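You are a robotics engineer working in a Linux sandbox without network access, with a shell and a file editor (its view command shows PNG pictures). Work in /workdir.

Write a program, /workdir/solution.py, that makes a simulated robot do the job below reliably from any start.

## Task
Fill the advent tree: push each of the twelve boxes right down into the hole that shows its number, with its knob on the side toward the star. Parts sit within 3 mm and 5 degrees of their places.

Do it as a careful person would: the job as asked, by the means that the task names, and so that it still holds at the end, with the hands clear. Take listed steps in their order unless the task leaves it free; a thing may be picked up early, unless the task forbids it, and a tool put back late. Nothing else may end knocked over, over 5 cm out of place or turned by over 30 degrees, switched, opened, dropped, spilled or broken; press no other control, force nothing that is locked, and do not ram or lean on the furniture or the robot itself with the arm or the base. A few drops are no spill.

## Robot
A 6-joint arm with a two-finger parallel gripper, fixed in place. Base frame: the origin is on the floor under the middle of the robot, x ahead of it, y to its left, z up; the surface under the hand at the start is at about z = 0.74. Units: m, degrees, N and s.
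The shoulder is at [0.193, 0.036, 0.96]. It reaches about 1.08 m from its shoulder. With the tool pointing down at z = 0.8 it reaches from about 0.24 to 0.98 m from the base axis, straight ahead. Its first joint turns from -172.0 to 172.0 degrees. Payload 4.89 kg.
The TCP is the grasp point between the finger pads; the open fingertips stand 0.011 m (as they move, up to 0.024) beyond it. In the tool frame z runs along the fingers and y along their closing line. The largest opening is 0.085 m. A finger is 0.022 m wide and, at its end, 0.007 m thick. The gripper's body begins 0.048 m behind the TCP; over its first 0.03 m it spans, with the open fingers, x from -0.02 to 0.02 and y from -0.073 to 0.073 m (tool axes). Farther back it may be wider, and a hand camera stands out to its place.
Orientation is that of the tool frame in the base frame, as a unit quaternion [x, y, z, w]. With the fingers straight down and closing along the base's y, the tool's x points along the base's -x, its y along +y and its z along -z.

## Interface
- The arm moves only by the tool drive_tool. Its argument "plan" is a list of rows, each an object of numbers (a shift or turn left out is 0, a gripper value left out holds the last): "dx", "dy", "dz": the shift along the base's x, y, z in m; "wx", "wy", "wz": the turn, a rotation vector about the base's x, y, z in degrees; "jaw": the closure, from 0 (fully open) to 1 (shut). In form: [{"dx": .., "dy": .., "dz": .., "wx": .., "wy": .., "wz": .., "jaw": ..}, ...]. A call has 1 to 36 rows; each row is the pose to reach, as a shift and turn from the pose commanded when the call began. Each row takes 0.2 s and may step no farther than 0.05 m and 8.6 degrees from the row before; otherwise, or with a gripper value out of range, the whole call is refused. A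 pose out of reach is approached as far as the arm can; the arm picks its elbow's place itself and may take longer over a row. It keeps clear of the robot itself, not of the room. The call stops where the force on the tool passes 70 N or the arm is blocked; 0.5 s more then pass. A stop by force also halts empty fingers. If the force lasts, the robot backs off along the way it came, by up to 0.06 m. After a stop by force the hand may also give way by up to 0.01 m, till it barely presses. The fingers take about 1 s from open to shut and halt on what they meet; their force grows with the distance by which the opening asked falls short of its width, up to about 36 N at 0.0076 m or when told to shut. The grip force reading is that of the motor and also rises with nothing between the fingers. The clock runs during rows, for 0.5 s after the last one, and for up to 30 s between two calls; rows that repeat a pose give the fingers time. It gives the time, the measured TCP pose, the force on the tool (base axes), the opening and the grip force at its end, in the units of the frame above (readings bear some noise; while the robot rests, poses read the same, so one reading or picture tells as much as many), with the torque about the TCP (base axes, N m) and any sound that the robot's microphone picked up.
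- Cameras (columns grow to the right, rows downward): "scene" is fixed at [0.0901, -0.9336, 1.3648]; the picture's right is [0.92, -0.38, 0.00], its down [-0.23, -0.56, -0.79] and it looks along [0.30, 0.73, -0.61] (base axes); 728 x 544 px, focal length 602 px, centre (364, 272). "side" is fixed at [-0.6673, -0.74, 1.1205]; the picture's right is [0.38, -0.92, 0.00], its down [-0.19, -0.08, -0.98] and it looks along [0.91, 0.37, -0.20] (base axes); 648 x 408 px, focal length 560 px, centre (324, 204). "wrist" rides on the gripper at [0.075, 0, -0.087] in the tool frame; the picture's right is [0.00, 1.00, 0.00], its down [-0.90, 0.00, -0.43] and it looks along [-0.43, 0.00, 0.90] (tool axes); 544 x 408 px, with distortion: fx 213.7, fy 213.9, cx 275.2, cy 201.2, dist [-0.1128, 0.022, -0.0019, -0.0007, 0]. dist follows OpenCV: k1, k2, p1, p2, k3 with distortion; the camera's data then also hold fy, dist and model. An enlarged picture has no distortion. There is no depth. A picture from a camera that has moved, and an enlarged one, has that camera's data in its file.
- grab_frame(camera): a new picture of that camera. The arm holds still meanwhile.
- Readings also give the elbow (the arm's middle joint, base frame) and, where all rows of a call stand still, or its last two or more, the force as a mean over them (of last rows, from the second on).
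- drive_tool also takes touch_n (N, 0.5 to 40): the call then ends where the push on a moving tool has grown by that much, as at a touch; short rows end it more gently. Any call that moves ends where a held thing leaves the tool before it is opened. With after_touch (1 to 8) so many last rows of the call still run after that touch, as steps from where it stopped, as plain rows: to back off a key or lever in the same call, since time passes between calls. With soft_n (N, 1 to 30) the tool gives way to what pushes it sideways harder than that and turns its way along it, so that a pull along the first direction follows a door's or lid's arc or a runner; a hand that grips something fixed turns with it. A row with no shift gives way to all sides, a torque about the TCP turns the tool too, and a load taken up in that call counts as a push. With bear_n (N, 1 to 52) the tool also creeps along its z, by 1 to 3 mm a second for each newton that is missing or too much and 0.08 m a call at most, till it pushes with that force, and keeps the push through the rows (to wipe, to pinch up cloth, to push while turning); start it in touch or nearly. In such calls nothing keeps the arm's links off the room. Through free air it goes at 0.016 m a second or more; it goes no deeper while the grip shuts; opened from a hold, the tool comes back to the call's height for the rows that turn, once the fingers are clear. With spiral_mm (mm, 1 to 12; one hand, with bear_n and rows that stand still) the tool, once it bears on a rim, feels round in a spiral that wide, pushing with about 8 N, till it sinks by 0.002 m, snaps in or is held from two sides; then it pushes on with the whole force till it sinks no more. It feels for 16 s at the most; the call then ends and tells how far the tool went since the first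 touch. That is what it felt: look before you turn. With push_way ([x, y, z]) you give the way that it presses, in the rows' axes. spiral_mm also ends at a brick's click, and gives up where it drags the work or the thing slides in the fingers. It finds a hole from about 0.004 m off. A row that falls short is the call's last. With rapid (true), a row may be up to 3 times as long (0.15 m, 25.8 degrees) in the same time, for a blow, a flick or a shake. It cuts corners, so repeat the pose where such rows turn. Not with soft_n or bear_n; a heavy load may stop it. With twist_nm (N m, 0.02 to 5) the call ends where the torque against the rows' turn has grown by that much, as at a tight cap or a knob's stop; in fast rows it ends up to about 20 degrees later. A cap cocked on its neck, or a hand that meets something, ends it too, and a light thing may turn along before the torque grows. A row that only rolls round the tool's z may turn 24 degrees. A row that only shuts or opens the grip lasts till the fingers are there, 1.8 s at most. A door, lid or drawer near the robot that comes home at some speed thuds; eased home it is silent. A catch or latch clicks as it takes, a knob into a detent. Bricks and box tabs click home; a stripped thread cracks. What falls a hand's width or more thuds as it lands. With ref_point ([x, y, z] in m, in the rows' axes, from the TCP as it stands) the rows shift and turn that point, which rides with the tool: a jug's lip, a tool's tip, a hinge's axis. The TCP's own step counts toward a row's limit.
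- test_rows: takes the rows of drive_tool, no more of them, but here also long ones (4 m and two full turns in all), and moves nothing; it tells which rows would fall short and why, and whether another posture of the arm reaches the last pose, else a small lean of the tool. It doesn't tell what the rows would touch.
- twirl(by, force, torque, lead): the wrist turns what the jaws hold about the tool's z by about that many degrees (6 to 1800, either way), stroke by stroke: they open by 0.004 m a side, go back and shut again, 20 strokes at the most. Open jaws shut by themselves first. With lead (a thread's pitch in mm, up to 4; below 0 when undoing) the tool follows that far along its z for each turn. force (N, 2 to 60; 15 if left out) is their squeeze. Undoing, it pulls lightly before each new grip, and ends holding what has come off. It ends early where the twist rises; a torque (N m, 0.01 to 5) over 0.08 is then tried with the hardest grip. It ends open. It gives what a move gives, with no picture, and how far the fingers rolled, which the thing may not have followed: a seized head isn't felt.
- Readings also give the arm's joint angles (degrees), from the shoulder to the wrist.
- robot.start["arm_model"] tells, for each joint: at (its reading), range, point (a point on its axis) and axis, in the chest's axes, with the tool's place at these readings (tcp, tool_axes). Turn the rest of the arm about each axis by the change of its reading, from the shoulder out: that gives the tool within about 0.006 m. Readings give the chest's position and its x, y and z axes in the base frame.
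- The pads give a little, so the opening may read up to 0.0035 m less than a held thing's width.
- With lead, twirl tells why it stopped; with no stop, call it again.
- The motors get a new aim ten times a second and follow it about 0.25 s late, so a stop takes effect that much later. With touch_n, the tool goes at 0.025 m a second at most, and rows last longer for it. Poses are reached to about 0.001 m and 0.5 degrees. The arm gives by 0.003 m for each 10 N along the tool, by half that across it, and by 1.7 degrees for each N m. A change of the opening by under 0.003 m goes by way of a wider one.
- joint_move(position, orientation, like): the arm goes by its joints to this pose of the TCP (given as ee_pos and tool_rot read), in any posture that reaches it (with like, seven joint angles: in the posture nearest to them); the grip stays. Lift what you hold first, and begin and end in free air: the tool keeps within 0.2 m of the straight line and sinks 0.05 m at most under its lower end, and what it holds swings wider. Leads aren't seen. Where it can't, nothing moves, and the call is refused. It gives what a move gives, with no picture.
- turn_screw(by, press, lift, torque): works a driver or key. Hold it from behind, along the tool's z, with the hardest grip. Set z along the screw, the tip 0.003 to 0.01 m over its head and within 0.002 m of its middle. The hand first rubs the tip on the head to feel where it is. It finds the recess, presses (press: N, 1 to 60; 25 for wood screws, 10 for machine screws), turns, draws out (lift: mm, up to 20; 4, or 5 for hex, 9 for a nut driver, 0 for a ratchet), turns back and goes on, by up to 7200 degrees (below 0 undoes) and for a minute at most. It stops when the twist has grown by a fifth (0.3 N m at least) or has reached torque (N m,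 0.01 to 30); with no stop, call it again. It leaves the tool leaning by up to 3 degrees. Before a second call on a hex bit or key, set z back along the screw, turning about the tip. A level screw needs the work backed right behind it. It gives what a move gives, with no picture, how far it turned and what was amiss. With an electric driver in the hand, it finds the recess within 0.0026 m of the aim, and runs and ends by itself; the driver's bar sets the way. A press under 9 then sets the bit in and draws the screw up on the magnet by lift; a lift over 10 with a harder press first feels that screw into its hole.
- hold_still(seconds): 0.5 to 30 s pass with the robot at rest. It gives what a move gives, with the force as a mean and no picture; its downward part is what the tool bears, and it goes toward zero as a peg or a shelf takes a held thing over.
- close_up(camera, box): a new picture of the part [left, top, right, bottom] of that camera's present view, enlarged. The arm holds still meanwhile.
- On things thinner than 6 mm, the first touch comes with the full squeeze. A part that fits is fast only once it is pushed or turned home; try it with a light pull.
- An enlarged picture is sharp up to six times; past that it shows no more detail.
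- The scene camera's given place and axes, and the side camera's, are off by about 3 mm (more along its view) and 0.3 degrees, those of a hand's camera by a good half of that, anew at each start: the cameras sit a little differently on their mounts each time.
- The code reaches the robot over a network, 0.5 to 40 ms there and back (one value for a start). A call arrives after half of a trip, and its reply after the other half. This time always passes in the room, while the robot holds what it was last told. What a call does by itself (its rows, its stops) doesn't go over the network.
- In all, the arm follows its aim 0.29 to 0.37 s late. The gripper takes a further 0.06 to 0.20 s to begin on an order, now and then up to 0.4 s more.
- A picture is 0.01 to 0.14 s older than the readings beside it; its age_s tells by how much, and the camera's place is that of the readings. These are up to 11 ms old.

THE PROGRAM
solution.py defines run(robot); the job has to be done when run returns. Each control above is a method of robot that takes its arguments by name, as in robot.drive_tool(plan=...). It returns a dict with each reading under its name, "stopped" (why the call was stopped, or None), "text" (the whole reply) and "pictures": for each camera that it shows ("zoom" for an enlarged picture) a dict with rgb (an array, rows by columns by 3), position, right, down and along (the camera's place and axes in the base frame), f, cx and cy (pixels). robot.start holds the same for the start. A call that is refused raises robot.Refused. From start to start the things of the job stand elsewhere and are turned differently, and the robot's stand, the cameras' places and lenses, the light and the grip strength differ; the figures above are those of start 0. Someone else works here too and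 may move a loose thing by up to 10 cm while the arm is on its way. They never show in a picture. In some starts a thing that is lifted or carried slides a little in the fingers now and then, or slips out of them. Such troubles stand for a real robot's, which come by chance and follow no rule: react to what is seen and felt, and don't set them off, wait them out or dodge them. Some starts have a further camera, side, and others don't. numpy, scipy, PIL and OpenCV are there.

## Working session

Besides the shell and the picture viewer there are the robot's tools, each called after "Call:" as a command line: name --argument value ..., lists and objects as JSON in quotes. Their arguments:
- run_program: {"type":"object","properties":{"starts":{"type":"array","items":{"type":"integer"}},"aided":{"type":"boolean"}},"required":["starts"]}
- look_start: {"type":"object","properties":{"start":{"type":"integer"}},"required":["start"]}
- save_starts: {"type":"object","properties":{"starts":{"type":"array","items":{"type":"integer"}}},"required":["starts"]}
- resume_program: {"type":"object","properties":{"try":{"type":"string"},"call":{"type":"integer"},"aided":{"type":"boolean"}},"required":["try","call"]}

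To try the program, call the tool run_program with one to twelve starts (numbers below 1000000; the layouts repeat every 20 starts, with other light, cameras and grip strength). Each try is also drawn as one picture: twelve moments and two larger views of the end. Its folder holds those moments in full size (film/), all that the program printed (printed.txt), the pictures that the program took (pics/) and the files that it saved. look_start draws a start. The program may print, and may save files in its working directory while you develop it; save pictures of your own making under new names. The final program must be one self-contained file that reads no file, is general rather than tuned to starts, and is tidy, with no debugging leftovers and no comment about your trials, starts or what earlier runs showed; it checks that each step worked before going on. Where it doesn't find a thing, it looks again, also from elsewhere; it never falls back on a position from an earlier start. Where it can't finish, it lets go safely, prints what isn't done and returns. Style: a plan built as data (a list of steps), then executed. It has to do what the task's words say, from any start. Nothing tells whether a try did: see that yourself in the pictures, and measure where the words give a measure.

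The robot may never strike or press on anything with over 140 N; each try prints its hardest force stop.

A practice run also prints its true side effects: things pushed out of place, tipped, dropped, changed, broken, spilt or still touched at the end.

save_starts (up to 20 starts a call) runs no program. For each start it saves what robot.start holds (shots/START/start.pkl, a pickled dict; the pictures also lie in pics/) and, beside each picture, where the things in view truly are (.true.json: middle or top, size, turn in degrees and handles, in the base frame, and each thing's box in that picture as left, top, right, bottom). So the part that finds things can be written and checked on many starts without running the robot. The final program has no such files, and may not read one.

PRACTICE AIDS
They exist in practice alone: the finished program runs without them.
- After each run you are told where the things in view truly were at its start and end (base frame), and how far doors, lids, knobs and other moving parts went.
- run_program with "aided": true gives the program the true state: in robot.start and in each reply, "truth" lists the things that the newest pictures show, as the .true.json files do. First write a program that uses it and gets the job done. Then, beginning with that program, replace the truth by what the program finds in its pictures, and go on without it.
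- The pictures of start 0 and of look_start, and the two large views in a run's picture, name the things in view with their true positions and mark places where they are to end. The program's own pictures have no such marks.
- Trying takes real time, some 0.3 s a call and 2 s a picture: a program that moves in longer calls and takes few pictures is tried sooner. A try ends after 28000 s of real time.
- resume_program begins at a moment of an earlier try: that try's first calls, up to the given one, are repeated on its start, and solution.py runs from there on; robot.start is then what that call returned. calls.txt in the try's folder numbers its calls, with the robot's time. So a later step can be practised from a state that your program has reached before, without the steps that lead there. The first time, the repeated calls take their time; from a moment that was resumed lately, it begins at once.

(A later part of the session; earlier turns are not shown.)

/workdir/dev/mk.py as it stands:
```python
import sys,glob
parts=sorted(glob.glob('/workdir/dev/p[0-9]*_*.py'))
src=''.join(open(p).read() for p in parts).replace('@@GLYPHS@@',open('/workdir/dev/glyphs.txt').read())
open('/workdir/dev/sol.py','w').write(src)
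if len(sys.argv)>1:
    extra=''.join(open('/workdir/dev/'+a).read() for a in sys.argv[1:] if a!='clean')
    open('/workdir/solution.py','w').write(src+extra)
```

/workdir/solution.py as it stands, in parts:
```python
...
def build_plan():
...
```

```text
#316 picked 11 t 400.5 real 609 q6 -149.8 gap 0.0112 hand [ 0.62 -0.56  0.2   0.01  0.77 -1.05]
   #320 rel [-0.95 -1.46 53.44 -0.29 -0.05 -0.05] hand [-1.13 -1.01  0.4  -0.04  0.82 -1.07] s0.98 tree [ 559.6 -408.9] -134.71 sup 0.97
   #323 rel [-0.72  1.45 29.76  0.23  0.09  0.02] hand [-0.95 -0.91  0.41  0.06  0.77 -1.13] s0.98 tree [ 559.7 -409. ] -134.73 sup 0.95
   #326 rel [ 0.86 -0.29 29.63  0.22  0.08  0.03] hand [-1.18 -1.12  0.32  0.07  0.75 -1.12] s0.98 tree [ 559.5 -408.8] -134.73 sup 0.95
   #329 rel [-0.33  0.26 30.66 -0.26 -0.08  0.03] hand [-0.97 -1.17  0.32 -0.04  0.88 -1.14] s0.98 tree [ 559.5 -409. ] -134.76 sup 0.98
   #330 t=414.0 stopped in row 10: TOUCH  F [-0.2, -0.1, 1.1] gap 0.0112 [0.5228, -0.3389, 0.809]
   #332 rel [-0.06 -0.06 -0.01 -0.22 -0.03  0.02] hand [-1.24 -1.02  0.24  0.03  0.83 -1.17] s0.98 tree [ 559.5 -409. ] -134.77 sup 0.94
#341 picked 12 t 427.5 real 641 q6 135.1 gap 0.0109 hand [ 0.8   0.44  0.42 -0.09  0.36 -0.46]
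   #346 rel [-1.61 -1.08 54.89  0.07  0.1   0.15] hand [-0.97  0.03  0.54 -0.1   0.54 -0.51] s0.97 tree [ 559.8 -408.8] -134.71 sup 0.95
   #349 rel [ 0.45 -0.37 30.07  0.05  0.11  0.16] hand [-1.05  0.07  0.7  -0.13  0.54 -0.53] s0.97 tree [ 559.8 -408.8] -134.74 sup 0.96
   #350 t=439.6 stopped in row 10: TOUCH  F [-0.2, 0.5, 1.6] gap 0.0109 [0.4879, -0.3734, 0.8086]
   #352 rel [ 0.14  0.47 -0.16  0.02  0.06  0.09] hand [-0.84 -0.07  0.3  -0.11  0.41 -0.56] s0.97 tree [ 559.7 -408.9] -134.70 sup 0.94
#364 seated [1, 2, 3, 4, 5, 6, 7, 8, 9, 10, 11, 12]
#364 seated [1, 2, 3, 4, 5, 6, 7, 8, 9, 10, 11, 12]
#364 seated [1, 2, 3, 4, 5, 6, 7, 8, 9, 10, 11, 12]
Done: all twelve boxes sit right down in their holes.
real 671 s

start 63: the program ran to its end; ended at 417 s after 337 calls; force stops 0; side effects: none; picture: runs/013_start63/film.png
truly, at the start (base frame, m): day one box middle [0.448, -0.588, 0.77], turned -133.0 degrees; day two box middle [0.663, -0.081, 0.77], turned -114.0 degrees; day three box middle [0.33, -0.528, 0.77], turned -131.0 degrees; day four box middle [0.478, -0.175, 0.766], turned 154.0 degrees; day five box middle [0.825, -0.199, 0.77], turned 150.0 degrees; day six box middle [0.419, -0.467, 0.77], turned -92.0 degrees; day seven box middle [0.613, -0.247, 0.77], turned -134.0 degrees; day eight box middle [0.413, -0.704, 0.77], turned -164.0 degrees; day nine box middle [0.682, -0.187, 0.77], turned -2.0 degrees; day ten box middle [0.188, -0.47, 0.768], turned 166.0 degrees; day eleven box middle [0.713, -0.362, 0.77], turned 43.0 degrees; day twelve box middle [0.304, -0.38, 0.77], turned -141.0 degrees; advent tree middle [0.536, -0.387, 0.765], turned -135.0 degrees; advent project board middle [0.53, -0.382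, 0.744], turned -135.0 degrees
truly, at the end (base frame, m): day one box middle [0.584, -0.435, 0.776], turned -135.0 degrees; day two box middle [0.572, -0.387, 0.776], turned -135.0 degrees; day three box middle [0.537, -0.421, 0.776], turned -135.0 degrees; day four box middle [0.559, -0.338, 0.776], turned -135.0 degrees; day five box middle [0.523, -0.374, 0.776], turned -135.0 degrees; day six box middle [0.488, -0.409, 0.776], turned -135.0 degrees; day seven box middle [0.542, -0.294, 0.776], turned -135.0 degrees; day eight box middle [0.507, -0.33, 0.776], turned -135.0 degrees; day nine box middle [0.48, -0.357, 0.776], turned -135.0 degrees; day ten box middle [0.444, -0.392, 0.776], turned -135.0 degrees; day eleven box middle [0.48, -0.296, 0.776], turned -135.0 degrees; day twelve box middle [0.446, -0.331, 0.776], turned -135.0 degrees; advent tree middle [0.536, -0.386, 0.765], turned -135.0 degrees; advent project board middle [0.53, -0.382, 0.744], turned -135.0 degrees
02 -0.56  0.2 ] s0.89 tree [ 523.  -374.6] -135.01 sup 0.95
#265 picked 10 t 345.6 real 531 q6 8.2 gap 0.0119 hand [ 0.66  0.3  -0.36 -0.49 -0.24 -0.1 ]
   #269 rel [ 1.72 -3.9  53.53 -0.22 -0.18 -0.51] hand [ 0.75 -0.52 -0.55 -0.48 -0.17 -0.09] s0.98 tree [ 523.4 -374.4] -134.96 sup 0.97
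   #272 rel [-0.68  2.32 30.51  0.19 -0.06  0.51] hand [ 0.68 -0.82 -0.8  -0.53 -0.12 -0.08] s0.98 tree [ 523.  -374.3] -135.00 sup 0.95
   #275 rel [ 0.75  0.51 29.57 -0.27 -0.22  0.  ] hand [ 0.84 -1.   -0.61 -0.52 -0.21  0.01] s0.98 tree [ 523.  -374.4] -135.02 sup 0.95
   #278 rel [-0.35  0.33 30.5   0.1   0.45  0.  ] hand [ 0.77 -0.88 -0.63 -0.51 -0.19 -0.09] s0.98 tree [ 523.1 -374.4] -135.01 sup 0.96
   #279 t=356.8 stopped in row 10: TOUCH  F [0.9, -1.9, 0.9] gap 0.0119 [0.4515, -0.3993, 0.8099]
   #281 rel [-0.4  -0.17 -0.05 -0.26  0.01  0.02] hand [ 0.89 -1.14 -0.05 -0.93 -0.5  -0.14] s0.98 tree [ 523.1 -374.2] -135.09 sup 0.96
#291 picked 11 t 371.5 real 562 q6 -164.9 gap 0.0116 hand [ 0.46 -0.43 -0.54 -0.23 -0.26  7.43]
   #296 rel [ 1.72 -0.71 54.17 -0.24 -0.17 -0.11] hand [ 2.27 -0.92 -0.31 -0.26 -0.45  7.51] s0.98 tree [ 523.  -374.6] -135.10 sup 0.98
   #299 rel [ 0.42  0.25 29.63  0.22 -0.02 -0.06] hand [ 2.48 -0.88 -0.51 -0.37 -0.4   7.45] s0.98 tree [ 522.8 -374.6] -135.11 sup 0.97
   #300 t=383.9 stopped in row 10: TOUCH  F [1.0, 0.3, 0.0] gap 0.0116 [0.4876, -0.304, 0.8099]
   #302 rel [ 0.35  0.44 -0.04 -0.12 -0.02 -0.02] hand [ 2.21 -1.14 -0.26 -0.73 -0.42  7.5 ] s0.98 tree [ 523.  -374.6] -135.10 sup 0.93
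#311 picked 12 t 394.9 real 588 q6 -23.6 gap 0.0117 hand [ 1.08 -0.47 -0.15  0.15  0.19 -0.32]
   #315 rel [-0.31  0.16 57.08  2.26 -0.15 -4.37] hand [ 0.2  -0.64  0.32  2.36  0.15 -4.46] s0.98 tree [ 523.2 -374.6] -135.11 sup 0.94
   #318 rel [ 0.56 -0.68 27.85 -0.06 -0.19 -0.2 ] hand [-0.17 -0.67  0.32  2.25  0.16 -4.45] s0.98 tree [ 523.5 -374.7] -135.11 sup 0.90
   #321 rel [ 0.36  0.17 29.83 -0.2   0.37  0.21] hand [ 0.16 -0.57  0.22  2.25  0.15 -4.5 ] s0.98 tree [ 523.5 -374.6] -135.11 sup 0.93
   #322 t=404.4 stopped in row 11: TOUCH  F [0.1, 0.0, 0.4] gap 0.0114 [0.4539, -0.3385, 0.8083]
   #324 rel [ 0.3   0.03 -0.06 -0.34  0.    0.07] hand [ 0.45 -1.04  0.58  2.06 -0.09 -4.65] s0.98 tree [ 523.1 -374.7] -135.11 sup 0.92
#336 seated [1, 2, 3, 4, 5, 6, 7, 8, 9, 10, 11, 12]
#336 seated [1, 2, 3, 4, 5, 6, 7, 8, 9, 10, 11, 12]
#336 seated [1, 2, 3, 4, 5, 6, 7, 8, 9, 10, 11, 12]
Done: all twelve boxes sit right down in their holes.
real 615 s

start 64: the program ran to its end; ended at 453 s after 311 calls; force stops 0; side effects: none; picture: runs/013_start64/film.png
truly, at the start (base frame, m): day one box middle [0.425, -0.552, 0.77], turned 141.0 degrees; day two box middle [0.629, -0.04, 0.77], turned 164.0 degrees; day three box middle [0.25, -0.547, 0.77], turned -151.0 degrees; day four box middle [0.472, -0.146, 0.77], turned 60.0 degrees; day five box middle [0.742, -0.254, 0.77], turned 43.0 degrees; day six box middle [0.358, -0.42, 0.77], turned 25.0 degrees; day seven box middle [0.648, -0.233, 0.77], turned -25.0 degrees; day eight box middle [0.318, -0.622, 0.77], turned 88.0 degrees; day nine box middle [0.672, -0.15, 0.77], turned 130.0 degrees; day ten box middle [0.238, -0.45, 0.77], turned 41.0 degrees; day eleven box middle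 [0.68, -0.315, 0.77], turned -138.0 degrees; day twelve box middle [0.215, -0.36, 0.765], turned -131.0 degrees; blue t-shirt middle [0.424, -0.861, 0.778]; advent tree middle [0.5, -0.352, 0.765], turned -135.0 degrees; grey shirt tray middle [0.417, -0.863, 0.765], turned -135.0 degrees; advent project board middle [0.495, -0.346, 0.744], turned -135.0 degrees
truly, at the end (base frame, m): day one box middle [0.549, -0.4, 0.776], turned -135.0 degrees; day two box middle [0.536, -0.352, 0.776], turned -135.0 degrees; day three box middle [0.502, -0.387, 0.776], turned -135.0 degrees; day four box middle [0.523, -0.304, 0.776], turned -135.0 degrees; day five box middle [0.488, -0.339, 0.776], turned -135.0 degrees; day six box middle [0.453, -0.375, 0.776], turned -135.0 degrees; day seven box middle [0.506, -0.26, 0.776], turned -135.0 degrees; day eight box middle [0.471, -0.295, 0.776], turned -135.0 degrees; day nine box middle [0.444, -0.323, 0.776], turned -135.0 degrees; day ten box middle [0.409, -0.359, 0.776], turned -135.0 degrees; day eleven box middle [0.445, -0.262, 0.776], turned -135.0 degrees; day twelve box middle [0.41, -0.296, 0.776], turned -135.0 degrees; advent tree middle [0.501, -0.352, 0.765], turned -135.0 degrees; advent project board middle [0.495, -0.346, 0.744], turned -135.0 degrees
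-0.25  0.12] hand [-0.3   1.67  0.38 -0.11 -1.31  0.09] s0.90 tree [ 489.1 -339.6] -134.85 sup 0.96
   #236 t=376.1 stopped in row 11: TOUCH  F [0.1, 0.8, 1.3] gap 0.0112 [0.4501, -0.3292, 0.8092]
   #238 rel [-0.05  0.2  -0.05 -0.48  0.06  0.14] hand [-0.06  1.59  0.42 -0.68 -0.98  0.11] s0.89 tree [ 489.  -339.7] -134.85 sup 0.91
#247 picked 10 t 389.6 real 601 q6 144.4 gap 0.0113 hand [ 0.48 -0.08 -0.08 -0.01  0.2   0.19]
   #252 rel [-0.77  0.89 53.86  0.34  0.16  0.19] hand [-0.51  1.04 -0.1   0.19  0.22  0.14] s0.98 tree [ 489.1 -339.5] -134.83 sup 0.96
   #255 rel [-0.13  0.52 30.2  -0.09 -0.25  0.14] hand [-0.27  1.14  0.26  0.1   0.21  0.08] s0.98 tree [ 489.1 -339.5] -134.83 sup 0.83
   #256 t=401.9 stopped in row 10: TOUCH  F [0.4, -0.1, 0.7] gap 0.0113 [0.4156, -0.3651, 0.8093]
   #258 rel [ 0.09  0.49 -0.12 -0.17  0.03  0.05] hand [-0.44  1.45  0.32  0.04  0.37  0.17] s0.98 tree [ 489.2 -339.7] -134.80 sup 0.98
#266 picked 11 t 411.7 real 627 q6 10.3 gap 0.0121 hand [-0.49 -1.03 -0.35 -0.06  0.06  0.04]
   #270 rel [ 0.29  0.48 54.59 -0.15  0.08 -0.18] hand [-0.54 -0.86 -0.19  0.09  0.07  0.11] s0.98 tree [ 489.4 -339.7] -134.85 sup 0.98
   #273 rel [-1.05 -0.23 29.67  0.22 -0.28  0.32] hand [-0.37 -1.07 -0.59  0.04  0.15  0.02] s0.98 tree [ 489.2 -339.9] -134.85 sup 0.87
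   #276 rel [ 0.31  0.13 29.99 -0.1   0.12 -0.17] hand [-0.45 -1.1  -0.31  0.    0.15 -0.02] s0.98 tree [ 489.1 -340. ] -134.87 sup 0.90
   #277 t=421.1 stopped in row 10: TOUCH  F [-0.3, 0.3, 2.0] gap 0.0121 [0.4529, -0.2696, 0.81]
   #279 rel [-0.2   0.11 -0.05 -0.23  0.08 -0.18] hand [-0.45 -0.87 -0.7  -0.13  0.12  0.01] s0.98 tree [ 489.3 -340. ] -134.84 sup 0.96
#288 picked 12 t 432.5 real 648 q6 -53.8 gap 0.0112 hand [-0.52 -0.16  0.92 -0.1  -0.05  0.06]
   #292 rel [ 1.45  1.04 54.38  0.01 -0.13  0.39] hand [-0.5  -0.45  1.16 -0.1  -0.16  0.08] s0.98 tree [ 489.2 -339.6] -134.82 sup 0.96
   #295 rel [-0.1  -0.36 29.59 -0.01 -0.14 -0.11] hand [-0.19 -0.37  1.43 -0.14 -0.19  0.06] s0.98 tree [ 489.1 -339.7] -134.86 sup 0.86
   #296 t=441.6 stopped in row 10: TOUCH  F [1.4, 0.7, 0.9] gap 0.0112 [0.4176, -0.3036, 0.8083]
   #298 rel [-0.1  -0.07 -0.09 -0.18  0.03 -0.09] hand [-0.36 -0.26  1.26 -0.29 -0.    0.08] s0.98 tree [ 489.2 -339.9] -134.86 sup 0.98
#310 seated [1, 2, 3, 4, 5, 6, 7, 8, 9, 10, 11, 12]
#310 seated [1, 2, 3, 4, 5, 6, 7, 8, 9, 10, 11, 12]
#310 seated [1, 2, 3, 4, 5, 6, 7, 8, 9, 10, 11, 12]
Done: all twelve boxes sit right down in their holes.
real 670 s

start 65: the program ran to its end; ended at 430 s after 340 calls; force stops 0; side effects: none; picture: runs/013_start65/film.png
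truly, at the start (base frame, m): day one box middle [0.481, -0.431, 0.77], turned 49.0 degrees; day two box middle [0.641, 0.091, 0.77], turned 165.0 degrees; day three box middle [0.308, -0.453, 0.77], turned 132.0 degrees; day four box middle [0.479, -0.055, 0.77], turned -58.0 degrees; day five box middle [0.817, -0.029, 0.77], turned 98.0 degrees; day six box middle [0.397, -0.323, 0.77], turned -51.0 degrees; day seven box middle [0.589, -0.091, 0.77], turned 126.0 degrees; day eight box middle [0.486, -0.515, 0.77], turned -170.0 degrees; day nine box middle [0.708, -0.046, 0.77], turned -177.0 degrees; day ten box middle [0.262, -0.368, 0.77], turned -132.0 degrees; day eleven box middle [0.66, -0.153, 0.77], turned 70.0 degrees; day twelve box middle [0.296, -0.299, 0.77], turned -81.0 degrees; advent tree middle [0.536, -0.246, 0.765], turned -135.0 degrees; advent project board middle [0.53, -0.24, 0.744], turned -135.0 degrees
truly, at the end (base frame, m): day one box middle [0.583, -0.295, 0.776], turned -135.0 degrees; day two box middle [0.57, -0.247, 0.776], turned -135.0 degrees; day three box middle [0.536, -0.282, 0.776], turned -135.0 degrees; day four box middle [0.559, -0.199, 0.776], turned -135.0 degrees; day five box middle [0.524, -0.234, 0.776], turned -135.0 degrees; day six box middle [0.488, -0.269, 0.776], turned -135.0 degrees; day seven box middle [0.542, -0.155, 0.776], turned -135.0 degrees; day eight box middle [0.507, -0.19, 0.776], turned -135.0 degrees; day nine box middle [0.479, -0.218, 0.776], turned -135.0 degrees; day ten box middle [0.443, -0.253, 0.776], turned -135.0 degrees; day eleven box middle [0.481, -0.156, 0.776], turned -135.0 degrees; day twelve box middle [0.445, -0.19, 0.776], turned -135.0 degrees; advent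 tree middle [0.535, -0.246, 0.765], turned -135.0 degrees; advent project board middle [0.53, -0.24, 0.744], turned -135.0 degrees
7 -0.06] hand [ 0.11  0.29  0.3   0.53  0.75 -0.37] s0.88 tree [ 522.8 -234. ] -135.33 sup 0.97
   #265 rel [ 0.4   0.12 29.09 -0.03 -0.22 -0.07] hand [ 0.08  0.39  0.09  0.58  0.71 -0.46] s0.88 tree [ 522.9 -233.9] -135.31 sup 0.97
   #266 t=347.4 stopped in row 10: TOUCH  F [1.2, -0.9, 1.2] gap 0.0113 [0.4856, -0.2237, 0.8091]
   #268 rel [ 0.32  0.23  0.02 -0.   -0.12 -0.07] hand [-0.    0.51  0.48  0.49  0.74 -0.38] s0.89 tree [ 523.  -233.9] -135.34 sup 0.94
#277 picked 10 t 359.2 real 503 q6 -37.0 gap 0.0114 hand [ 0.3  -0.46  0.72 -0.1   0.05 -0.16]
   #281 rel [-0.05  0.04 54.09  0.3   0.03 -0.1 ] hand [ 0.35 -0.25  0.8  -0.21  0.07 -0.14] s0.98 tree [ 522.9 -234. ] -135.32 sup 0.96
   #284 rel [ 0.54  0.05 29.94 -0.12  0.07 -0.12] hand [ 0.18 -0.51  1.11 -0.13  0.06 -0.12] s0.98 tree [ 523.1 -233.9] -135.28 sup 0.96
   #285 t=367.8 stopped in row 10: TOUCH  F [0.0, -0.6, 0.7] gap 0.0114 [0.4504, -0.2596, 0.8087]
   #287 rel [ 0.44  0.19 -0.1  -0.17  0.01 -0.14] hand [ 0.26 -0.58  0.68 -0.26 -0.01 -0.11] s0.98 tree [ 523.  -233.8] -135.26 sup 0.92
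#297 picked 11 t 383.1 real 527 q6 165.1 gap 0.0117 hand [-1.52  0.06 -0.12 -0.19 -0.78 -7.04]
   #302 rel [ 0.61 -0.63 53.31  0.16  0.24  0.37] hand [-0.99 -0.85  0.44  0.06 -0.69 -7.15] s0.98 tree [ 522.9 -234. ] -135.33 sup 0.95
   #305 rel [-0.61  0.3  29.89  0.3  -0.2  -0.1 ] hand [-0.86 -0.76  0.   -0.05 -0.62 -7.02] s0.98 tree [ 522.8 -234. ] -135.34 sup 0.94
   #306 t=395.6 stopped in row 10: TOUCH  F [0.2, -0.4, 1.5] gap 0.0117 [0.488, -0.163, 0.8094]
   #308 rel [-0.47  0.49  0.02 -0.24  0.01  0.04] hand [-0.97 -0.69  0.13 -0.43 -0.42 -7.08] s0.98 tree [ 523.1 -234.2] -135.39 sup 0.92
#317 picked 12 t 408.2 real 558 q6 -80.6 gap 0.0117 hand [-0.43  0.49  0.16 -0.19  0.23 -0.34]
   #321 rel [-0.46 -0.02 54.03  0.16  0.09 -0.2 ] hand [ 0.19  0.82  0.   -0.18  0.34 -0.36] s0.98 tree [ 523.1 -233.8] -135.33 sup 0.88
   #324 rel [ 0.36 -0.15 29.   -0.27 -0.19 -0.2 ] hand [ 0.06  0.59  0.02 -0.14  0.37 -0.38] s0.97 tree [ 523.1 -234. ] -135.35 sup 0.97
   #325 t=418.0 stopped in row 10: TOUCH  F [-0.4, -0.7, 0.3] gap 0.0117 [0.4512, -0.1962, 0.8094]
   #327 rel [ 0.4  -0.13 -0.02 -0.27 -0.08 -0.19] hand [ 0.5   1.02  0.13 -0.2   0.34 -0.34] s0.97 tree [ 523.  -234.4] -135.33 sup 0.97
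#339 seated [1, 2, 3, 4, 5, 6, 7, 8, 9, 10, 11, 12]
#339 seated [1, 2, 3, 4, 5, 6, 7, 8, 9, 10, 11, 12]
#339 seated [1, 2, 3, 4, 5, 6, 7, 8, 9, 10, 11, 12]
Done: all twelve boxes sit right down in their holes.
real 585 s

start 66: the program ran to its end; ended at 363 s after 306 calls; force stops 0; side effects: none; picture: runs/013_start66/film.png
truly, at the start (base frame, m): day one box middle [0.802, -0.014, 0.77], turned 18.0 degrees; day two box middle [0.486, 0.494, 0.77], turned -90.0 degrees; day three box middle [0.608, -0.13, 0.77], turned -146.0 degrees; day four box middle [0.5, 0.353, 0.77], turned -86.0 degrees; day five box middle [0.732, 0.405, 0.77], turned -112.0 degrees; day six box middle [0.667, -0.039, 0.77], turned -129.0 degrees; day seven box middle [0.598, 0.364, 0.77], turned -82.0 degrees; day eight box middle [0.708, -0.161, 0.77], turned -114.0 degrees; day nine box middle [0.597, 0.499, 0.77], turned -28.0 degrees; day ten box middle [0.508, -0.141, 0.77], turned 116.0 degrees; day eleven box middle [0.726, 0.322, 0.77], turned -82.0 degrees; day twelve box middle [0.536, -0.041, 0.77], turned -116.0 degrees; advent tree middle [0.652, 0.155, 0.765], turned -90.0 degrees
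truly, at the end (base frame, m): day one box middle [0.721, 0.155, 0.776], turned -90.0 degrees; day two box middle [0.677, 0.18, 0.776], turned -90.0 degrees; day three box middle [0.678, 0.131, 0.776], turned -90.0 degrees; day four box middle [0.635, 0.205, 0.776], turned -90.0 degrees; day five box middle [0.635, 0.155, 0.776], turned -90.0 degrees; day six box middle [0.635, 0.105, 0.776], turned -90.0 degrees; day seven box middle [0.592, 0.225, 0.776], turned -90.0 degrees; day eight box middle [0.592, 0.175, 0.776], turned -90.0 degrees; day nine box middle [0.592, 0.136, 0.776], turned -90.0 degrees; day ten box middle [0.592, 0.086, 0.776], turned -90.0 degrees; day eleven box middle [0.549, 0.18, 0.776], turned -90.0 degrees; day twelve box middle [0.549, 0.131, 0.776], turned -90.0 degrees; advent tree middle [0.652, 0.155, 0.765], turned -90.0 degrees; advent project board middle [0.645, 0.155, 0.744], turned -90.0 degrees
  -0.22  0.55  0.02] s0.98 tree [634.4 155.1] -89.88 sup 0.93
   #239 rel [ 0.6   0.51 30.56 -0.05 -0.08 -0.25] hand [ 0.06 -0.53  0.24 -0.18  0.49 -0.02] s0.98 tree [634.6 155.3] -89.88 sup 0.96
   #242 rel [-0.24  0.08 29.42  0.39  0.18  0.25] hand [ 0.18 -0.73  0.46 -0.17  0.53  0.03] s0.98 tree [634.4 155.2] -89.87 sup 0.96
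   #243 t=311.8 stopped in row 10: TOUCH  F [0.7, 0.3, 0.6] gap 0.0109 [0.6019, 0.0863, 0.8084]
   #245 rel [-0.3   0.39 -0.2  -0.22  0.03  0.23] hand [ 0.46 -0.5   0.55 -0.79  0.38  0.02] s0.98 tree [634.6 154.9] -89.87 sup 0.96
#253 picked 11 t 321.2 real 502 q6 7.2 gap 0.0111 hand [ 0.16  0.39 -0.13 -0.04  1.2  -0.54]
   #257 rel [-0.29 -0.52 54.05  0.07  0.39  0.33] hand [ 0.22  0.58  0.01 -0.04  1.19 -0.48] s0.98 tree [634.9 154.8] -89.90 sup 0.99
   #260 rel [ 1.24  0.35 30.75 -0.05 -0.28 -0.15] hand [ 0.33  0.8   0.02  0.05  1.09 -0.53] s0.98 tree [634.8 154.7] -89.93 sup 0.99
   #263 rel [-0.4   0.93 29.72  0.36 -0.05 -0.15] hand [ 0.1   0.55 -0.08 -0.1   1.1  -0.52] s0.97 tree [634.8 155. ] -89.91 sup 0.99
   #266 rel [ 0.18 -0.22 29.77 -0.33  0.08 -0.16] hand [ 0.38  0.38 -0.13  0.01  1.12 -0.43] s0.98 tree [634.8 154.8] -89.93 sup 0.99
   #267 t=331.8 stopped in row 10: TOUCH  F [0.0, -0.4, 2.0] gap 0.0111 [0.558, 0.1804, 0.8088]
   #269 rel [-0.45 -0.18 -0.05 -0.39 -0.    0.08] hand [ 0.11  0.3   0.28 -0.06  1.04 -0.23] s0.98 tree [634.8 154.9] -89.97 sup 0.92
#277 picked 12 t 341.2 real 527 q6 5.1 gap 0.0113 hand [ 0.28 -0.63  0.14 -0.42 -0.32  0.17]
   #281 rel [ 0.16 -1.29 54.07  0.01  0.02  0.04] hand [ 0.46 -0.37  0.19 -0.34 -0.31  0.12] s0.98 tree [634.8 155.1] -89.91 sup 0.97
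   #284 rel [-0.06  1.53 29.71  0.01  0.02  0.01] hand [ 0.25 -0.44  0.1  -0.33 -0.31  0.19] s0.98 tree [634.9 155.1] -89.94 sup 0.98
   #287 rel [ 0.25 -0.84 29.88  0.06  0.02 -0.  ] hand [ 0.48 -0.48  0.34 -0.29 -0.32  0.19] s0.98 tree [634.9 155. ] -89.93 sup 0.99
   #290 rel [-0.31  0.   30.7   0.04  0.02  0.01] hand [ 0.55 -0.72  0.32 -0.31 -0.31  0.2 ] s0.98 tree [634.8 155. ] -89.92 sup 1.00
   #291 t=351.6 stopped in row 10: TOUCH  F [-0.3, 0.4, 0.3] gap 0.0113 [0.5592, 0.1311, 0.8086]
   #293 rel [-0.33  0.27 -0.14 -0.17  0.05 -0.02] hand [ 0.42 -0.65  0.44 -0.53 -0.26  0.19] s0.98 tree [634.9 155.2] -89.91 sup 0.82
#305 seated [1, 2, 3, 4, 5, 6, 7, 8, 9, 10, 11, 12]
#305 seated [1, 2, 3, 4, 5, 6, 7, 8, 9, 10, 11, 12]
#305 seated [1, 2, 3, 4, 5, 6, 7, 8, 9, 10, 11, 12]
Done: all twelve boxes sit right down in their holes.
real 556 s

start 67: the program ran to its end; ended at 531 s after 406 calls; force stops 0; side effects: none; picture: runs/013_start67/film.png
truly, at the start (base frame, m): day one box middle [0.434, -0.769, 0.77], turned -10.0 degrees; day two box middle [0.677, -0.277, 0.77], turned -81.0 degrees; day three box middle [0.267, -0.754, 0.77], turned 35.0 degrees; day four box middle [0.566, -0.278, 0.77], turned -121.0 degrees; day five box middle [0.824, -0.439, 0.77], turned 17.0 degrees; day six box middle [0.45, -0.639, 0.77], turned 63.0 degrees; day seven box middle [0.66, -0.426, 0.77], turned -24.0 degrees; day eight box middle [0.33, -0.837, 0.77], turned -170.0 degrees; day nine box middle [0.772, -0.355, 0.77], turned -75.0 degrees; day ten box middle [0.291, -0.649, 0.77], turned -141.0 degrees; day eleven box middle [0.727, -0.46, 0.77], turned -151.0 degrees; day twelve box middle [0.311, -0.552, 0.77], turned 8.0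 degrees; advent tree middle [0.536, -0.529, 0.765], turned -135.0 degrees; advent project board middle [0.53, -0.523, 0.744], turned -135.0 degrees
truly, at the end (base frame, m): day one box middle [0.584, -0.576, 0.776], turned -135.0 degrees; day two box middle [0.571, -0.528, 0.776], turned -135.0 degrees; day three box middle [0.535, -0.563, 0.776], turned -135.0 degrees; day four box middle [0.558, -0.48, 0.776], turned -135.0 degrees; day five box middle [0.523, -0.514, 0.776], turned -135.0 degrees; day six box middle [0.488, -0.55, 0.776], turned -135.0 degrees; day seven box middle [0.542, -0.436, 0.776], turned -135.0 degrees; day eight box middle [0.507, -0.471, 0.776], turned -135.0 degrees; day nine box middle [0.479, -0.498, 0.776], turned -135.0 degrees; day ten box middle [0.443, -0.533, 0.776], turned -135.0 degrees; day eleven box middle [0.48, -0.437, 0.776], turned -135.0 degrees; day twelve box middle [0.445, -0.471, 0.776], turned -135.0 degrees; advent tree middle [0.535, -0.527, 0.765], turned -135.0 degrees; advent project board middle [0.53, -0.523, 0.744], turned -135.0 degrees
x 11 into its hole: the move was stopped in row 2: the held thing left the tool; the commanded pose is now the measured one
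#329 shape q 1.06
#329 studied 11 [ 726. -459.  787.] True l91 [ 719. -456.  768.] s0.00
#330 free grip on the fallen box 325 best 26.833 chosen 26.833 [ 718. -456.  780.] z [ 0.32 -0.4  -0.86] x [-0.5   0.7  -0.51] (0.044,)
#335 took 0.044 0.0441 phi 60
#336 free spot for the box 300 best 0.010 chosen 0.010 [ 447. -698.  781.] z [-0.29 -0.5  -0.82] x [-0.41 -0.71  0.57] ()
   #341 t=461.8 stopped in row 5: TOUCH  F [0.7, -0.2, 1.6] gap 0.0441 [0.4481, -0.6978, 0.7837]
#343 set down
   #345 saw 11:[ 448. -701.  777.] l0 h-30 s0.98
#353 picked 11 t 480.8 real 711 q6 -129.8 gap 0.011 hand [ 0.44  0.31  1.32 -0.25 -0.08 -0.5 ]
   #357 rel [-0.01  0.34 53.9  -0.04  0.1   0.17] hand [ 0.31  0.92  1.13 -0.21 -0.09 -0.57] s0.98 tree [ 523.3 -515.8] -135.05 sup 1.00
   #360 rel [-0.19 -1.18 31.58 -0.03  0.12  0.24] hand [-0.39  0.74  1.25 -0.2  -0.09 -0.53] s0.98 tree [ 523.6 -515.7] -135.08 sup 0.99
   #363 rel [-0.31  0.41 29.28 -0.04  0.1  -0.28] hand [-0.05  1.07  1.43 -0.21 -0.1  -0.58] s0.98 tree [ 523.5 -515.8] -135.07 sup 0.98
   #364 t=491.7 stopped in row 10: TOUCH  F [0.8, -0.1, 0.2] gap 0.011 [0.486, -0.4429, 0.8077]
   #366 rel [-0.47 -0.39 -0.06 -0.02  0.03 -0.08] hand [-0.12  1.11  1.4  -0.45 -0.16 -0.6 ] s0.98 tree [ 523.6 -515.8] -135.09 sup 0.95
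#376 picked 12 t 505.6 real 735 q6 -165.2 gap 0.0116 hand [ 2.66 -0.64 -0.26  0.04 -0.98 11.89]
   #381 rel [-0.35  2.06 53.68  0.27  0.29 -0.11] hand [ 1.97  1.19 -0.23  0.24 -0.92 11.98] s0.98 tree [ 523.8 -515.8] -135.04 sup 0.89
   #384 rel [ 1.41  1.15 29.62 -0.14 -0.01 -0.05] hand [ 1.97  0.8   0.06  0.15 -1.01 11.82] s0.97 tree [ 523.8 -515.5] -135.10 sup 0.98
   #387 rel [-0.94  0.5  30.74 -0.13 -0.02 -0.06] hand [ 2.    0.55 -0.13  0.16 -1.02 11.87] s0.98 tree [ 523.7 -515.6] -135.05 sup 0.90
   #390 rel [-0.85  0.57 29.5  -0.2  -0.   -0.07] hand [ 2.29  0.7  -0.56  0.09 -1.01 11.83] s0.97 tree [ 523.4 -515.8] -135.07 sup 0.86
   #391 t=519.5 stopped in row 11: TOUCH  F [-0.1, -0.1, 1.1] gap 0.0116 [0.4519, -0.478, 0.8091]
   #393 rel [-0.47 -0.22 -0.06 -0.25  0.01  0.02] hand [ 2.01  0.84 -0.14 -0.25 -0.89 11.84] s0.98 tree [ 523.7 -515.8] -135.15 sup 0.97
#405 seated [1, 2, 3, 4, 5, 6, 7, 8, 9, 10, 11, 12]
#405 seated [1, 2, 3, 4, 5, 6, 7, 8, 9, 10, 11, 12]
#405 seated [1, 2, 3, 4, 5, 6, 7, 8, 9, 10, 11, 12]
Done: all twelve boxes sit right down in their holes.
real 765 s

start 68: the program ran to its end; ended at 426 s after 349 calls; force stops 0; side effects: none; picture: runs/013_start68/film.png
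truly, at the start (base frame, m): day one box middle [0.544, -0.528, 0.77], turned 116.0 degrees; day two box middle [0.786, -0.075, 0.77], turned 113.0 degrees; day three box middle [0.432, -0.549, 0.77], turned -141.0 degrees; day four box middle [0.612, -0.066, 0.77], turned -64.0 degrees; day five box middle [0.853, -0.244, 0.77], turned -89.0 degrees; day six box middle [0.455, -0.48, 0.77], turned -101.0 degrees; day seven box middle [0.686, -0.226, 0.77], turned -45.0 degrees; day eight box middle [0.485, -0.639, 0.77], turned 1.0 degrees; day nine box middle [0.764, -0.195, 0.77], turned 97.0 degrees; day ten box middle [0.247, -0.472, 0.77], turned -16.0 degrees; day eleven box middle [0.762, -0.331, 0.77], turned -68.0 degrees; day twelve box middle [0.321, -0.404, 0.77], turned -53.0 degrees; advent tree middle [0.571, -0.352, 0.765], turned -135.0 degrees; advent project board middle [0.566, -0.346, 0.744], turned -135.0 degrees
truly, at the end (base frame, m): day one box middle [0.619, -0.401, 0.776], turned -135.0 degrees; day two box middle [0.606, -0.352, 0.776], turned -135.0 degrees; day three box middle [0.572, -0.387, 0.776], turned -135.0 degrees; day four box middle [0.594, -0.304, 0.776], turned -135.0 degrees; day five box middle [0.559, -0.339, 0.776], turned -135.0 degrees; day six box middle [0.523, -0.375, 0.776], turned -135.0 degrees; day seven box middle [0.578, -0.26, 0.776], turned -135.0 degrees; day eight box middle [0.542, -0.295, 0.776], turned -135.0 degrees; day nine box middle [0.515, -0.323, 0.776], turned -135.0 degrees; day ten box middle [0.479, -0.358, 0.776], turned -135.0 degrees; day eleven box middle [0.515, -0.261, 0.776], turned -135.0 degrees; day twelve box middle [0.481, -0.296, 0.776], turned -135.0 degrees; advent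 tree middle [0.571, -0.352, 0.765], turned -135.0 degrees; advent project board middle [0.566, -0.346, 0.744], turned -135.0 degrees
134.95 sup 0.97
#286 picked 11 t 371.1 real 561 q6 -57.2 gap 0.0114 hand [-0.3   1.11  0.21  0.28  0.92 -0.37]
   #290 rel [ 0.96  0.29 53.43 -0.01  0.08 -0.3 ] hand [ 0.46  1.14  0.02  0.33  0.72 -0.36] s0.97 tree [ 558.3 -339.9] -134.99 sup 1.00
   #293 rel [-0.42 -0.71 29.48 -0.06  0.1   0.27] hand [ 0.63  1.32 -0.04  0.39  0.78 -0.43] s0.97 tree [ 558.2 -339.8] -135.01 sup 1.00
   #296 rel [-1.01 -0.13 29.63  0.19 -0.17 -0.12] hand [ 0.16  1.39  0.09  0.24  0.85 -0.46] s0.97 tree [ 558.5 -339.9] -135.01 sup 0.98
   #299 rel [ 0.57 -0.23 30.64  0.18 -0.2  -0.13] hand [ 0.33  1.54  0.19  0.24  0.82 -0.47] s0.97 tree [ 558.4 -340. ] -135.00 sup 1.00
   #300 t=381.3 stopped in row 4: TOUCH  F [1.3, 1.1, 0.0] gap 0.0114 [0.5212, -0.2679, 0.8334]
   #302 rel [ 0.66  0.48 24.8   0.06 -0.58 -0.22] hand [ 0.42  1.37  0.09  0.17  0.33 -0.58] s0.98 tree [ 558.4 -340.1] -135.03 sup 0.96
   #306 rel [-0.25 -0.05 54.41 -0.15  0.31  0.28] hand [ 0.6   1.3   0.07  0.11  0.29 -0.59] s0.97 tree [ 558.3 -340. ] -135.03 sup 0.99
   #309 rel [ 0.73  1.06 30.94  0.15 -0.12 -0.24] hand [ 0.25  1.27  0.02  0.18  0.38 -0.59] s0.97 tree [ 558.4 -339.9] -135.02 sup 0.99
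   #312 rel [-0.23  0.32 30.05 -0.15  0.32  0.27] hand [ 0.57  1.35  0.02  0.1   0.3  -0.59] s0.97 tree [ 558.4 -339.9] -135.02 sup 0.99
   #313 t=389.7 stopped in row 10: TOUCH  F [0.1, -0.3, 1.0] gap 0.0114 [0.5213, -0.2669, 0.8086]
   #315 rel [-0.42 -0.21 -0.02 -0.14  0.02  0.06] hand [ 0.36  1.38  0.13  0.33  0.34 -0.79] s0.98 tree [ 558.3 -340. ] -135.01 sup 0.91
#323 picked 12 t 401.8 real 610 q6 -109.3 gap 0.0112 hand [ 0.23 -0.51  0.89 -0.23 -0.25  0.22]
   #327 rel [ 2.32  0.03 56.29  0.03  0.23 -0.07] hand [ 0.54  0.39  0.53 -0.16 -0.2   0.12] s0.98 tree [ 558.5 -339.9] -134.99 sup 1.00
   #330 rel [-0.56 -0.9  30.4   0.03  0.29 -0.03] hand [ 0.73 -0.05  0.93 -0.17 -0.15  0.16] s0.98 tree [ 558.3 -339.8] -134.99 sup 0.98
   #333 rel [-0.21  0.55 30.4  -0.07 -0.43 -0.03] hand [ 0.61  0.29  0.59 -0.21 -0.11  0.17] s0.98 tree [ 558.4 -339.9] -134.98 sup 0.98
   #334 t=413.5 stopped in row 11: TOUCH  F [0.0, 0.3, 0.7] gap 0.0112 [0.4874, -0.3023, 0.8079]
   #336 rel [-0.12 -0.2  -0.01 -0.38 -0.06  0.04] hand [ 0.69  0.16  1.14 -0.59  0.13  0.23] s0.98 tree [ 558.5 -340. ] -135.00 sup 0.95
#348 seated [1, 2, 3, 4, 5, 6, 7, 8, 9, 10, 11, 12]
#348 seated [1, 2, 3, 4, 5, 6, 7, 8, 9, 10, 11, 12]
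#348 seated [1, 2, 3, 4, 5, 6, 7, 8, 9, 10, 11, 12]
Done: all twelve boxes sit right down in their holes.
real 640 s

start 69: the program ran to its end; ended at 471 s after 442 calls; force stops 0; side effects: none; picture: runs/013_start69/film.png
truly, at the start (base frame, m): day one box middle [0.505, -0.591, 0.768], turned -113.0 degrees; day two box middle [0.526, -0.055, 0.767], turned -22.0 degrees; day three box middle [0.274, -0.565, 0.77], turned -64.0 degrees; day four box middle [0.45, -0.17, 0.77], turned -91.0 degrees; day five box middle [0.789, -0.197, 0.77], turned -111.0 degrees; day six box middle [0.436, -0.523, 0.77], turned -153.0 degrees; day seven box middle [0.648, -0.226, 0.77], turned -134.0 degrees; day eight box middle [0.424, -0.633, 0.77], turned 177.0 degrees; day nine box middle [0.634, -0.118, 0.77], turned 33.0 degrees; day ten box middle [0.17, -0.519, 0.77], turned 120.0 degrees; day eleven box middle [0.719, -0.316, 0.77], turned 73.0 degrees; day twelve box middle [0.291, -0.43, 0.77], turned -24.0 degrees; advent tree middle [0.5, -0.352, 0.765], turned -135.0 degrees; advent project board middle [0.495, -0.346, 0.744], turned -135.0 degrees
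truly, at the end (base frame, m): day one box middle [0.548, -0.401, 0.776], turned -135.0 degrees; day two box middle [0.535, -0.354, 0.776], turned -135.0 degrees; day three box middle [0.501, -0.389, 0.776], turned -135.0 degrees; day four box middle [0.523, -0.306, 0.776], turned -135.0 degrees; day five box middle [0.487, -0.341, 0.776], turned -135.0 degrees; day six box middle [0.452, -0.375, 0.776], turned -135.0 degrees; day seven box middle [0.507, -0.262, 0.776], turned -135.0 degrees; day eight box middle [0.471, -0.297, 0.776], turned -135.0 degrees; day nine box middle [0.444, -0.325, 0.776], turned -135.0 degrees; day ten box middle [0.408, -0.359, 0.776], turned -135.0 degrees; day eleven box middle [0.444, -0.263, 0.776], turned -135.0 degrees; day twelve box middle [0.409, -0.297, 0.776], turned -135.0 degrees; advent tree middle [0.5, -0.353, 0.765], turned -135.0 degrees; advent project board middle [0.495, -0.346, 0.744], turned -135.0 degrees
-134.60 sup 1.00
   #378 t=417.6 stopped in row 4: TOUCH  F [-0.5, 0.4, -0.3] gap 0.0112 [0.4506, -0.2698, 0.8331]
   #380 rel [-0.27 -0.35 24.19 -0.08  0.54  0.16] hand [-0.12 -0.22  0.87 -0.81  0.48  0.14] s0.98 tree [ 488.  -341.4] -134.68 sup 0.98
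   #384 rel [ 0.75 -1.35 55.37  0.29 -0.21  0.17] hand [-0.52 -0.12  0.66 -0.74  0.48  0.04] s0.98 tree [ 488.1 -341.1] -134.69 sup 0.98
   #387 rel [ 1.79 -0.23 29.29 -0.06  0.09 -0.33] hand [-0.14 -0.33  0.92 -0.65  0.33  0.14] s0.98 tree [ 488.1 -341.3] -134.71 sup 0.91
   #390 rel [-0.4   0.15 30.11 -0.16  0.07  0.17] hand [-0.31 -0.21  1.08 -0.76  0.32  0.03] s0.98 tree [ 488.  -341.3] -134.70 sup 0.99
   #391 t=426.1 stopped in row 10: TOUCH  F [0.3, 0.7, 0.6] gap 0.0112 [0.4508, -0.2697, 0.809]
   #393 rel [-0.41 -0.33 -0.27 -0.16  0.06  0.14] hand [-0.22 -0.16  0.55 -0.8   0.41  0.13] s0.98 tree [ 488.  -341.5] -134.68 sup 0.93
#403 picked 12 t 440.2 real 655 q6 -143.2 gap 0.0111 hand [ 0.42 -1.08  0.71 -0.18  1.28 -0.  ]
   #407 rel [ 0.49 -1.1  53.75  0.09 -0.46 -0.1 ] hand [-0.29 -0.77  0.62 -0.17  1.06 -0.02] s0.98 tree [ 488. -341.] -134.73 sup 1.00
   #410 rel [ 1.04  1.18 30.46 -0.02  0.2  -0.1 ] hand [-0.1  -0.83  0.78 -0.12  1.04 -0.15] s0.98 tree [ 487.9 -341.3] -134.71 sup 0.86
   #413 rel [ 0.46  0.48 30.32 -0.06  0.17 -0.11] hand [-0.39 -0.6   0.39 -0.15  1.01 -0.13] s0.98 tree [ 488. -341.] -134.69 sup 0.97
   #414 t=451.0 stopped in row 4: TOUCH  F [-0.2, 0.2, 1.2] gap 0.0111 [0.4178, -0.3053, 0.8334]
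   #416 rel [-0.47  0.72 24.54 -0.07  0.22 -0.07] hand [-0.42 -0.74  1.03 -0.18  1.06 -0.15] s0.98 tree [ 488.1 -341. ] -134.75 sup 0.98
   #420 rel [ 0.72  0.37 54.58  0.27 -0.09 -0.06] hand [-0.5  -0.68  0.54 -0.17  0.99 -0.13] s0.98 tree [ 488.3 -340.9] -134.74 sup 0.98
   #423 rel [ 2.18  0.84 29.2  -0.1  -0.51 -0.04] hand [-0.31 -0.81  0.68 -0.2   0.95 -0.12] s0.98 tree [ 488.3 -341. ] -134.75 sup 0.87
   #426 rel [-0.01 -0.35 30.34 -0.14  0.18 -0.06] hand [-0.23 -0.59  0.93 -0.09  0.95 -0.14] s0.98 tree [ 488.1 -341.2] -134.75 sup 0.98
   #427 t=459.2 stopped in row 10: TOUCH  F [-0.2, 0.2, 2.4] gap 0.0111 [0.4169, -0.3043, 0.8091]
   #429 rel [ 0.04 -0.33 -0.26 -0.07  0.05 -0.  ] hand [-0.18 -0.89  0.56 -0.29  0.84 -0.13] s0.98 tree [ 487.9 -340.7] -134.90 sup 0.93
#441 seated [1, 2, 3, 4, 5, 6, 7, 8, 9, 10, 11, 12]
#441 seated [1, 2, 3, 4, 5, 6, 7, 8, 9, 10, 11, 12]
#441 seated [1, 2, 3, 4, 5, 6, 7, 8, 9, 10, 11, 12]
Done: all twelve boxes sit right down in their holes.
real 691 s
```

```bash
cd /workdir; for r in runs/013_*; do echo "== $r"; grep "^put box\|^check\|^setting\|^find\|^calib\|^read\|studied\|Traceback" $r/printed.txt | cut -c1-170; done; echo; echo "rim touches / seatings:"; cat runs/013_*/printed.txt | grep -c "rel \[.* 2[345]\.[0-9]* "; cat runs/013_*/printed.txt | grep -c picked
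```

```text
== runs/013_start60
put box 7 into its hole: the fingers shut to 0 mm, not to 12 mm
== runs/013_start61
put box 4 into its hole: the move was stopped in row 20: the held thing left the tool; the commanded pose is now the measured one
put box 6 into its hole: the move was stopped in row 15: the held thing left the tool; the commanded pose is now the measured one
#282 studied 6 [ 451. -440.  787.] True l90 [ 450. -447.  768.] s0.73
== runs/013_start62
== runs/013_start63
== runs/013_start64
== runs/013_start65
put box 3 into its hole: the fingers shut to 0 mm, not to 12 mm
== runs/013_start66
== runs/013_start67
put box 11 into its hole: the move was stopped in row 2: the held thing left the tool; the commanded pose is now the measured one
#329 studied 11 [ 726. -459.  787.] True l91 [ 719. -456.  768.] s0.00
== runs/013_start68
== runs/013_start69

rim touches / seatings:
28
123
```

```bash
cd /workdir/dev; python3 mk.py clean; cd ..; python3 -c "
import importlib.util,sys
s=importlib.util.spec_from_file_location('s','/workdir/solution.py'); m=importlib.util.module_from_spec(s); s.loader.exec_module(m); print(len(m.build_plan()),'steps')"; grep -n "truth\|pickle\|open(\|INDUCED\|imwrite" solution.py; grep -n "print(" solution.py; tail -5 solution.py; md5sum solution.py; mkdir -p dev/v2; cp solution.py dev/p[0-9]*.py dev/v2/; rm -rf __pycache__
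```

```text
44 steps
1269:                print(f"setting box {self.held.number} aside: {trouble}")
1395:            print(f"{step.title}: {trouble}")
1409:        print(f"Not done: the boxes {missing} were not seen to sit in their holes.")
1411:        print("All twelve boxes went into their holes, but the last check could not be made.")
1413:        print("Done: all twelve boxes sit right down in their holes.")
        print(f"Not done: the boxes {missing} were not seen to sit in their holes.")
    elif not job.inspected:
        print("All twelve boxes went into their holes, but the last check could not be made.")
    else:
        print("Done: all twelve boxes sit right down in their holes.")
2c33cce00137e141689827601daa8b0b  solution.py
```

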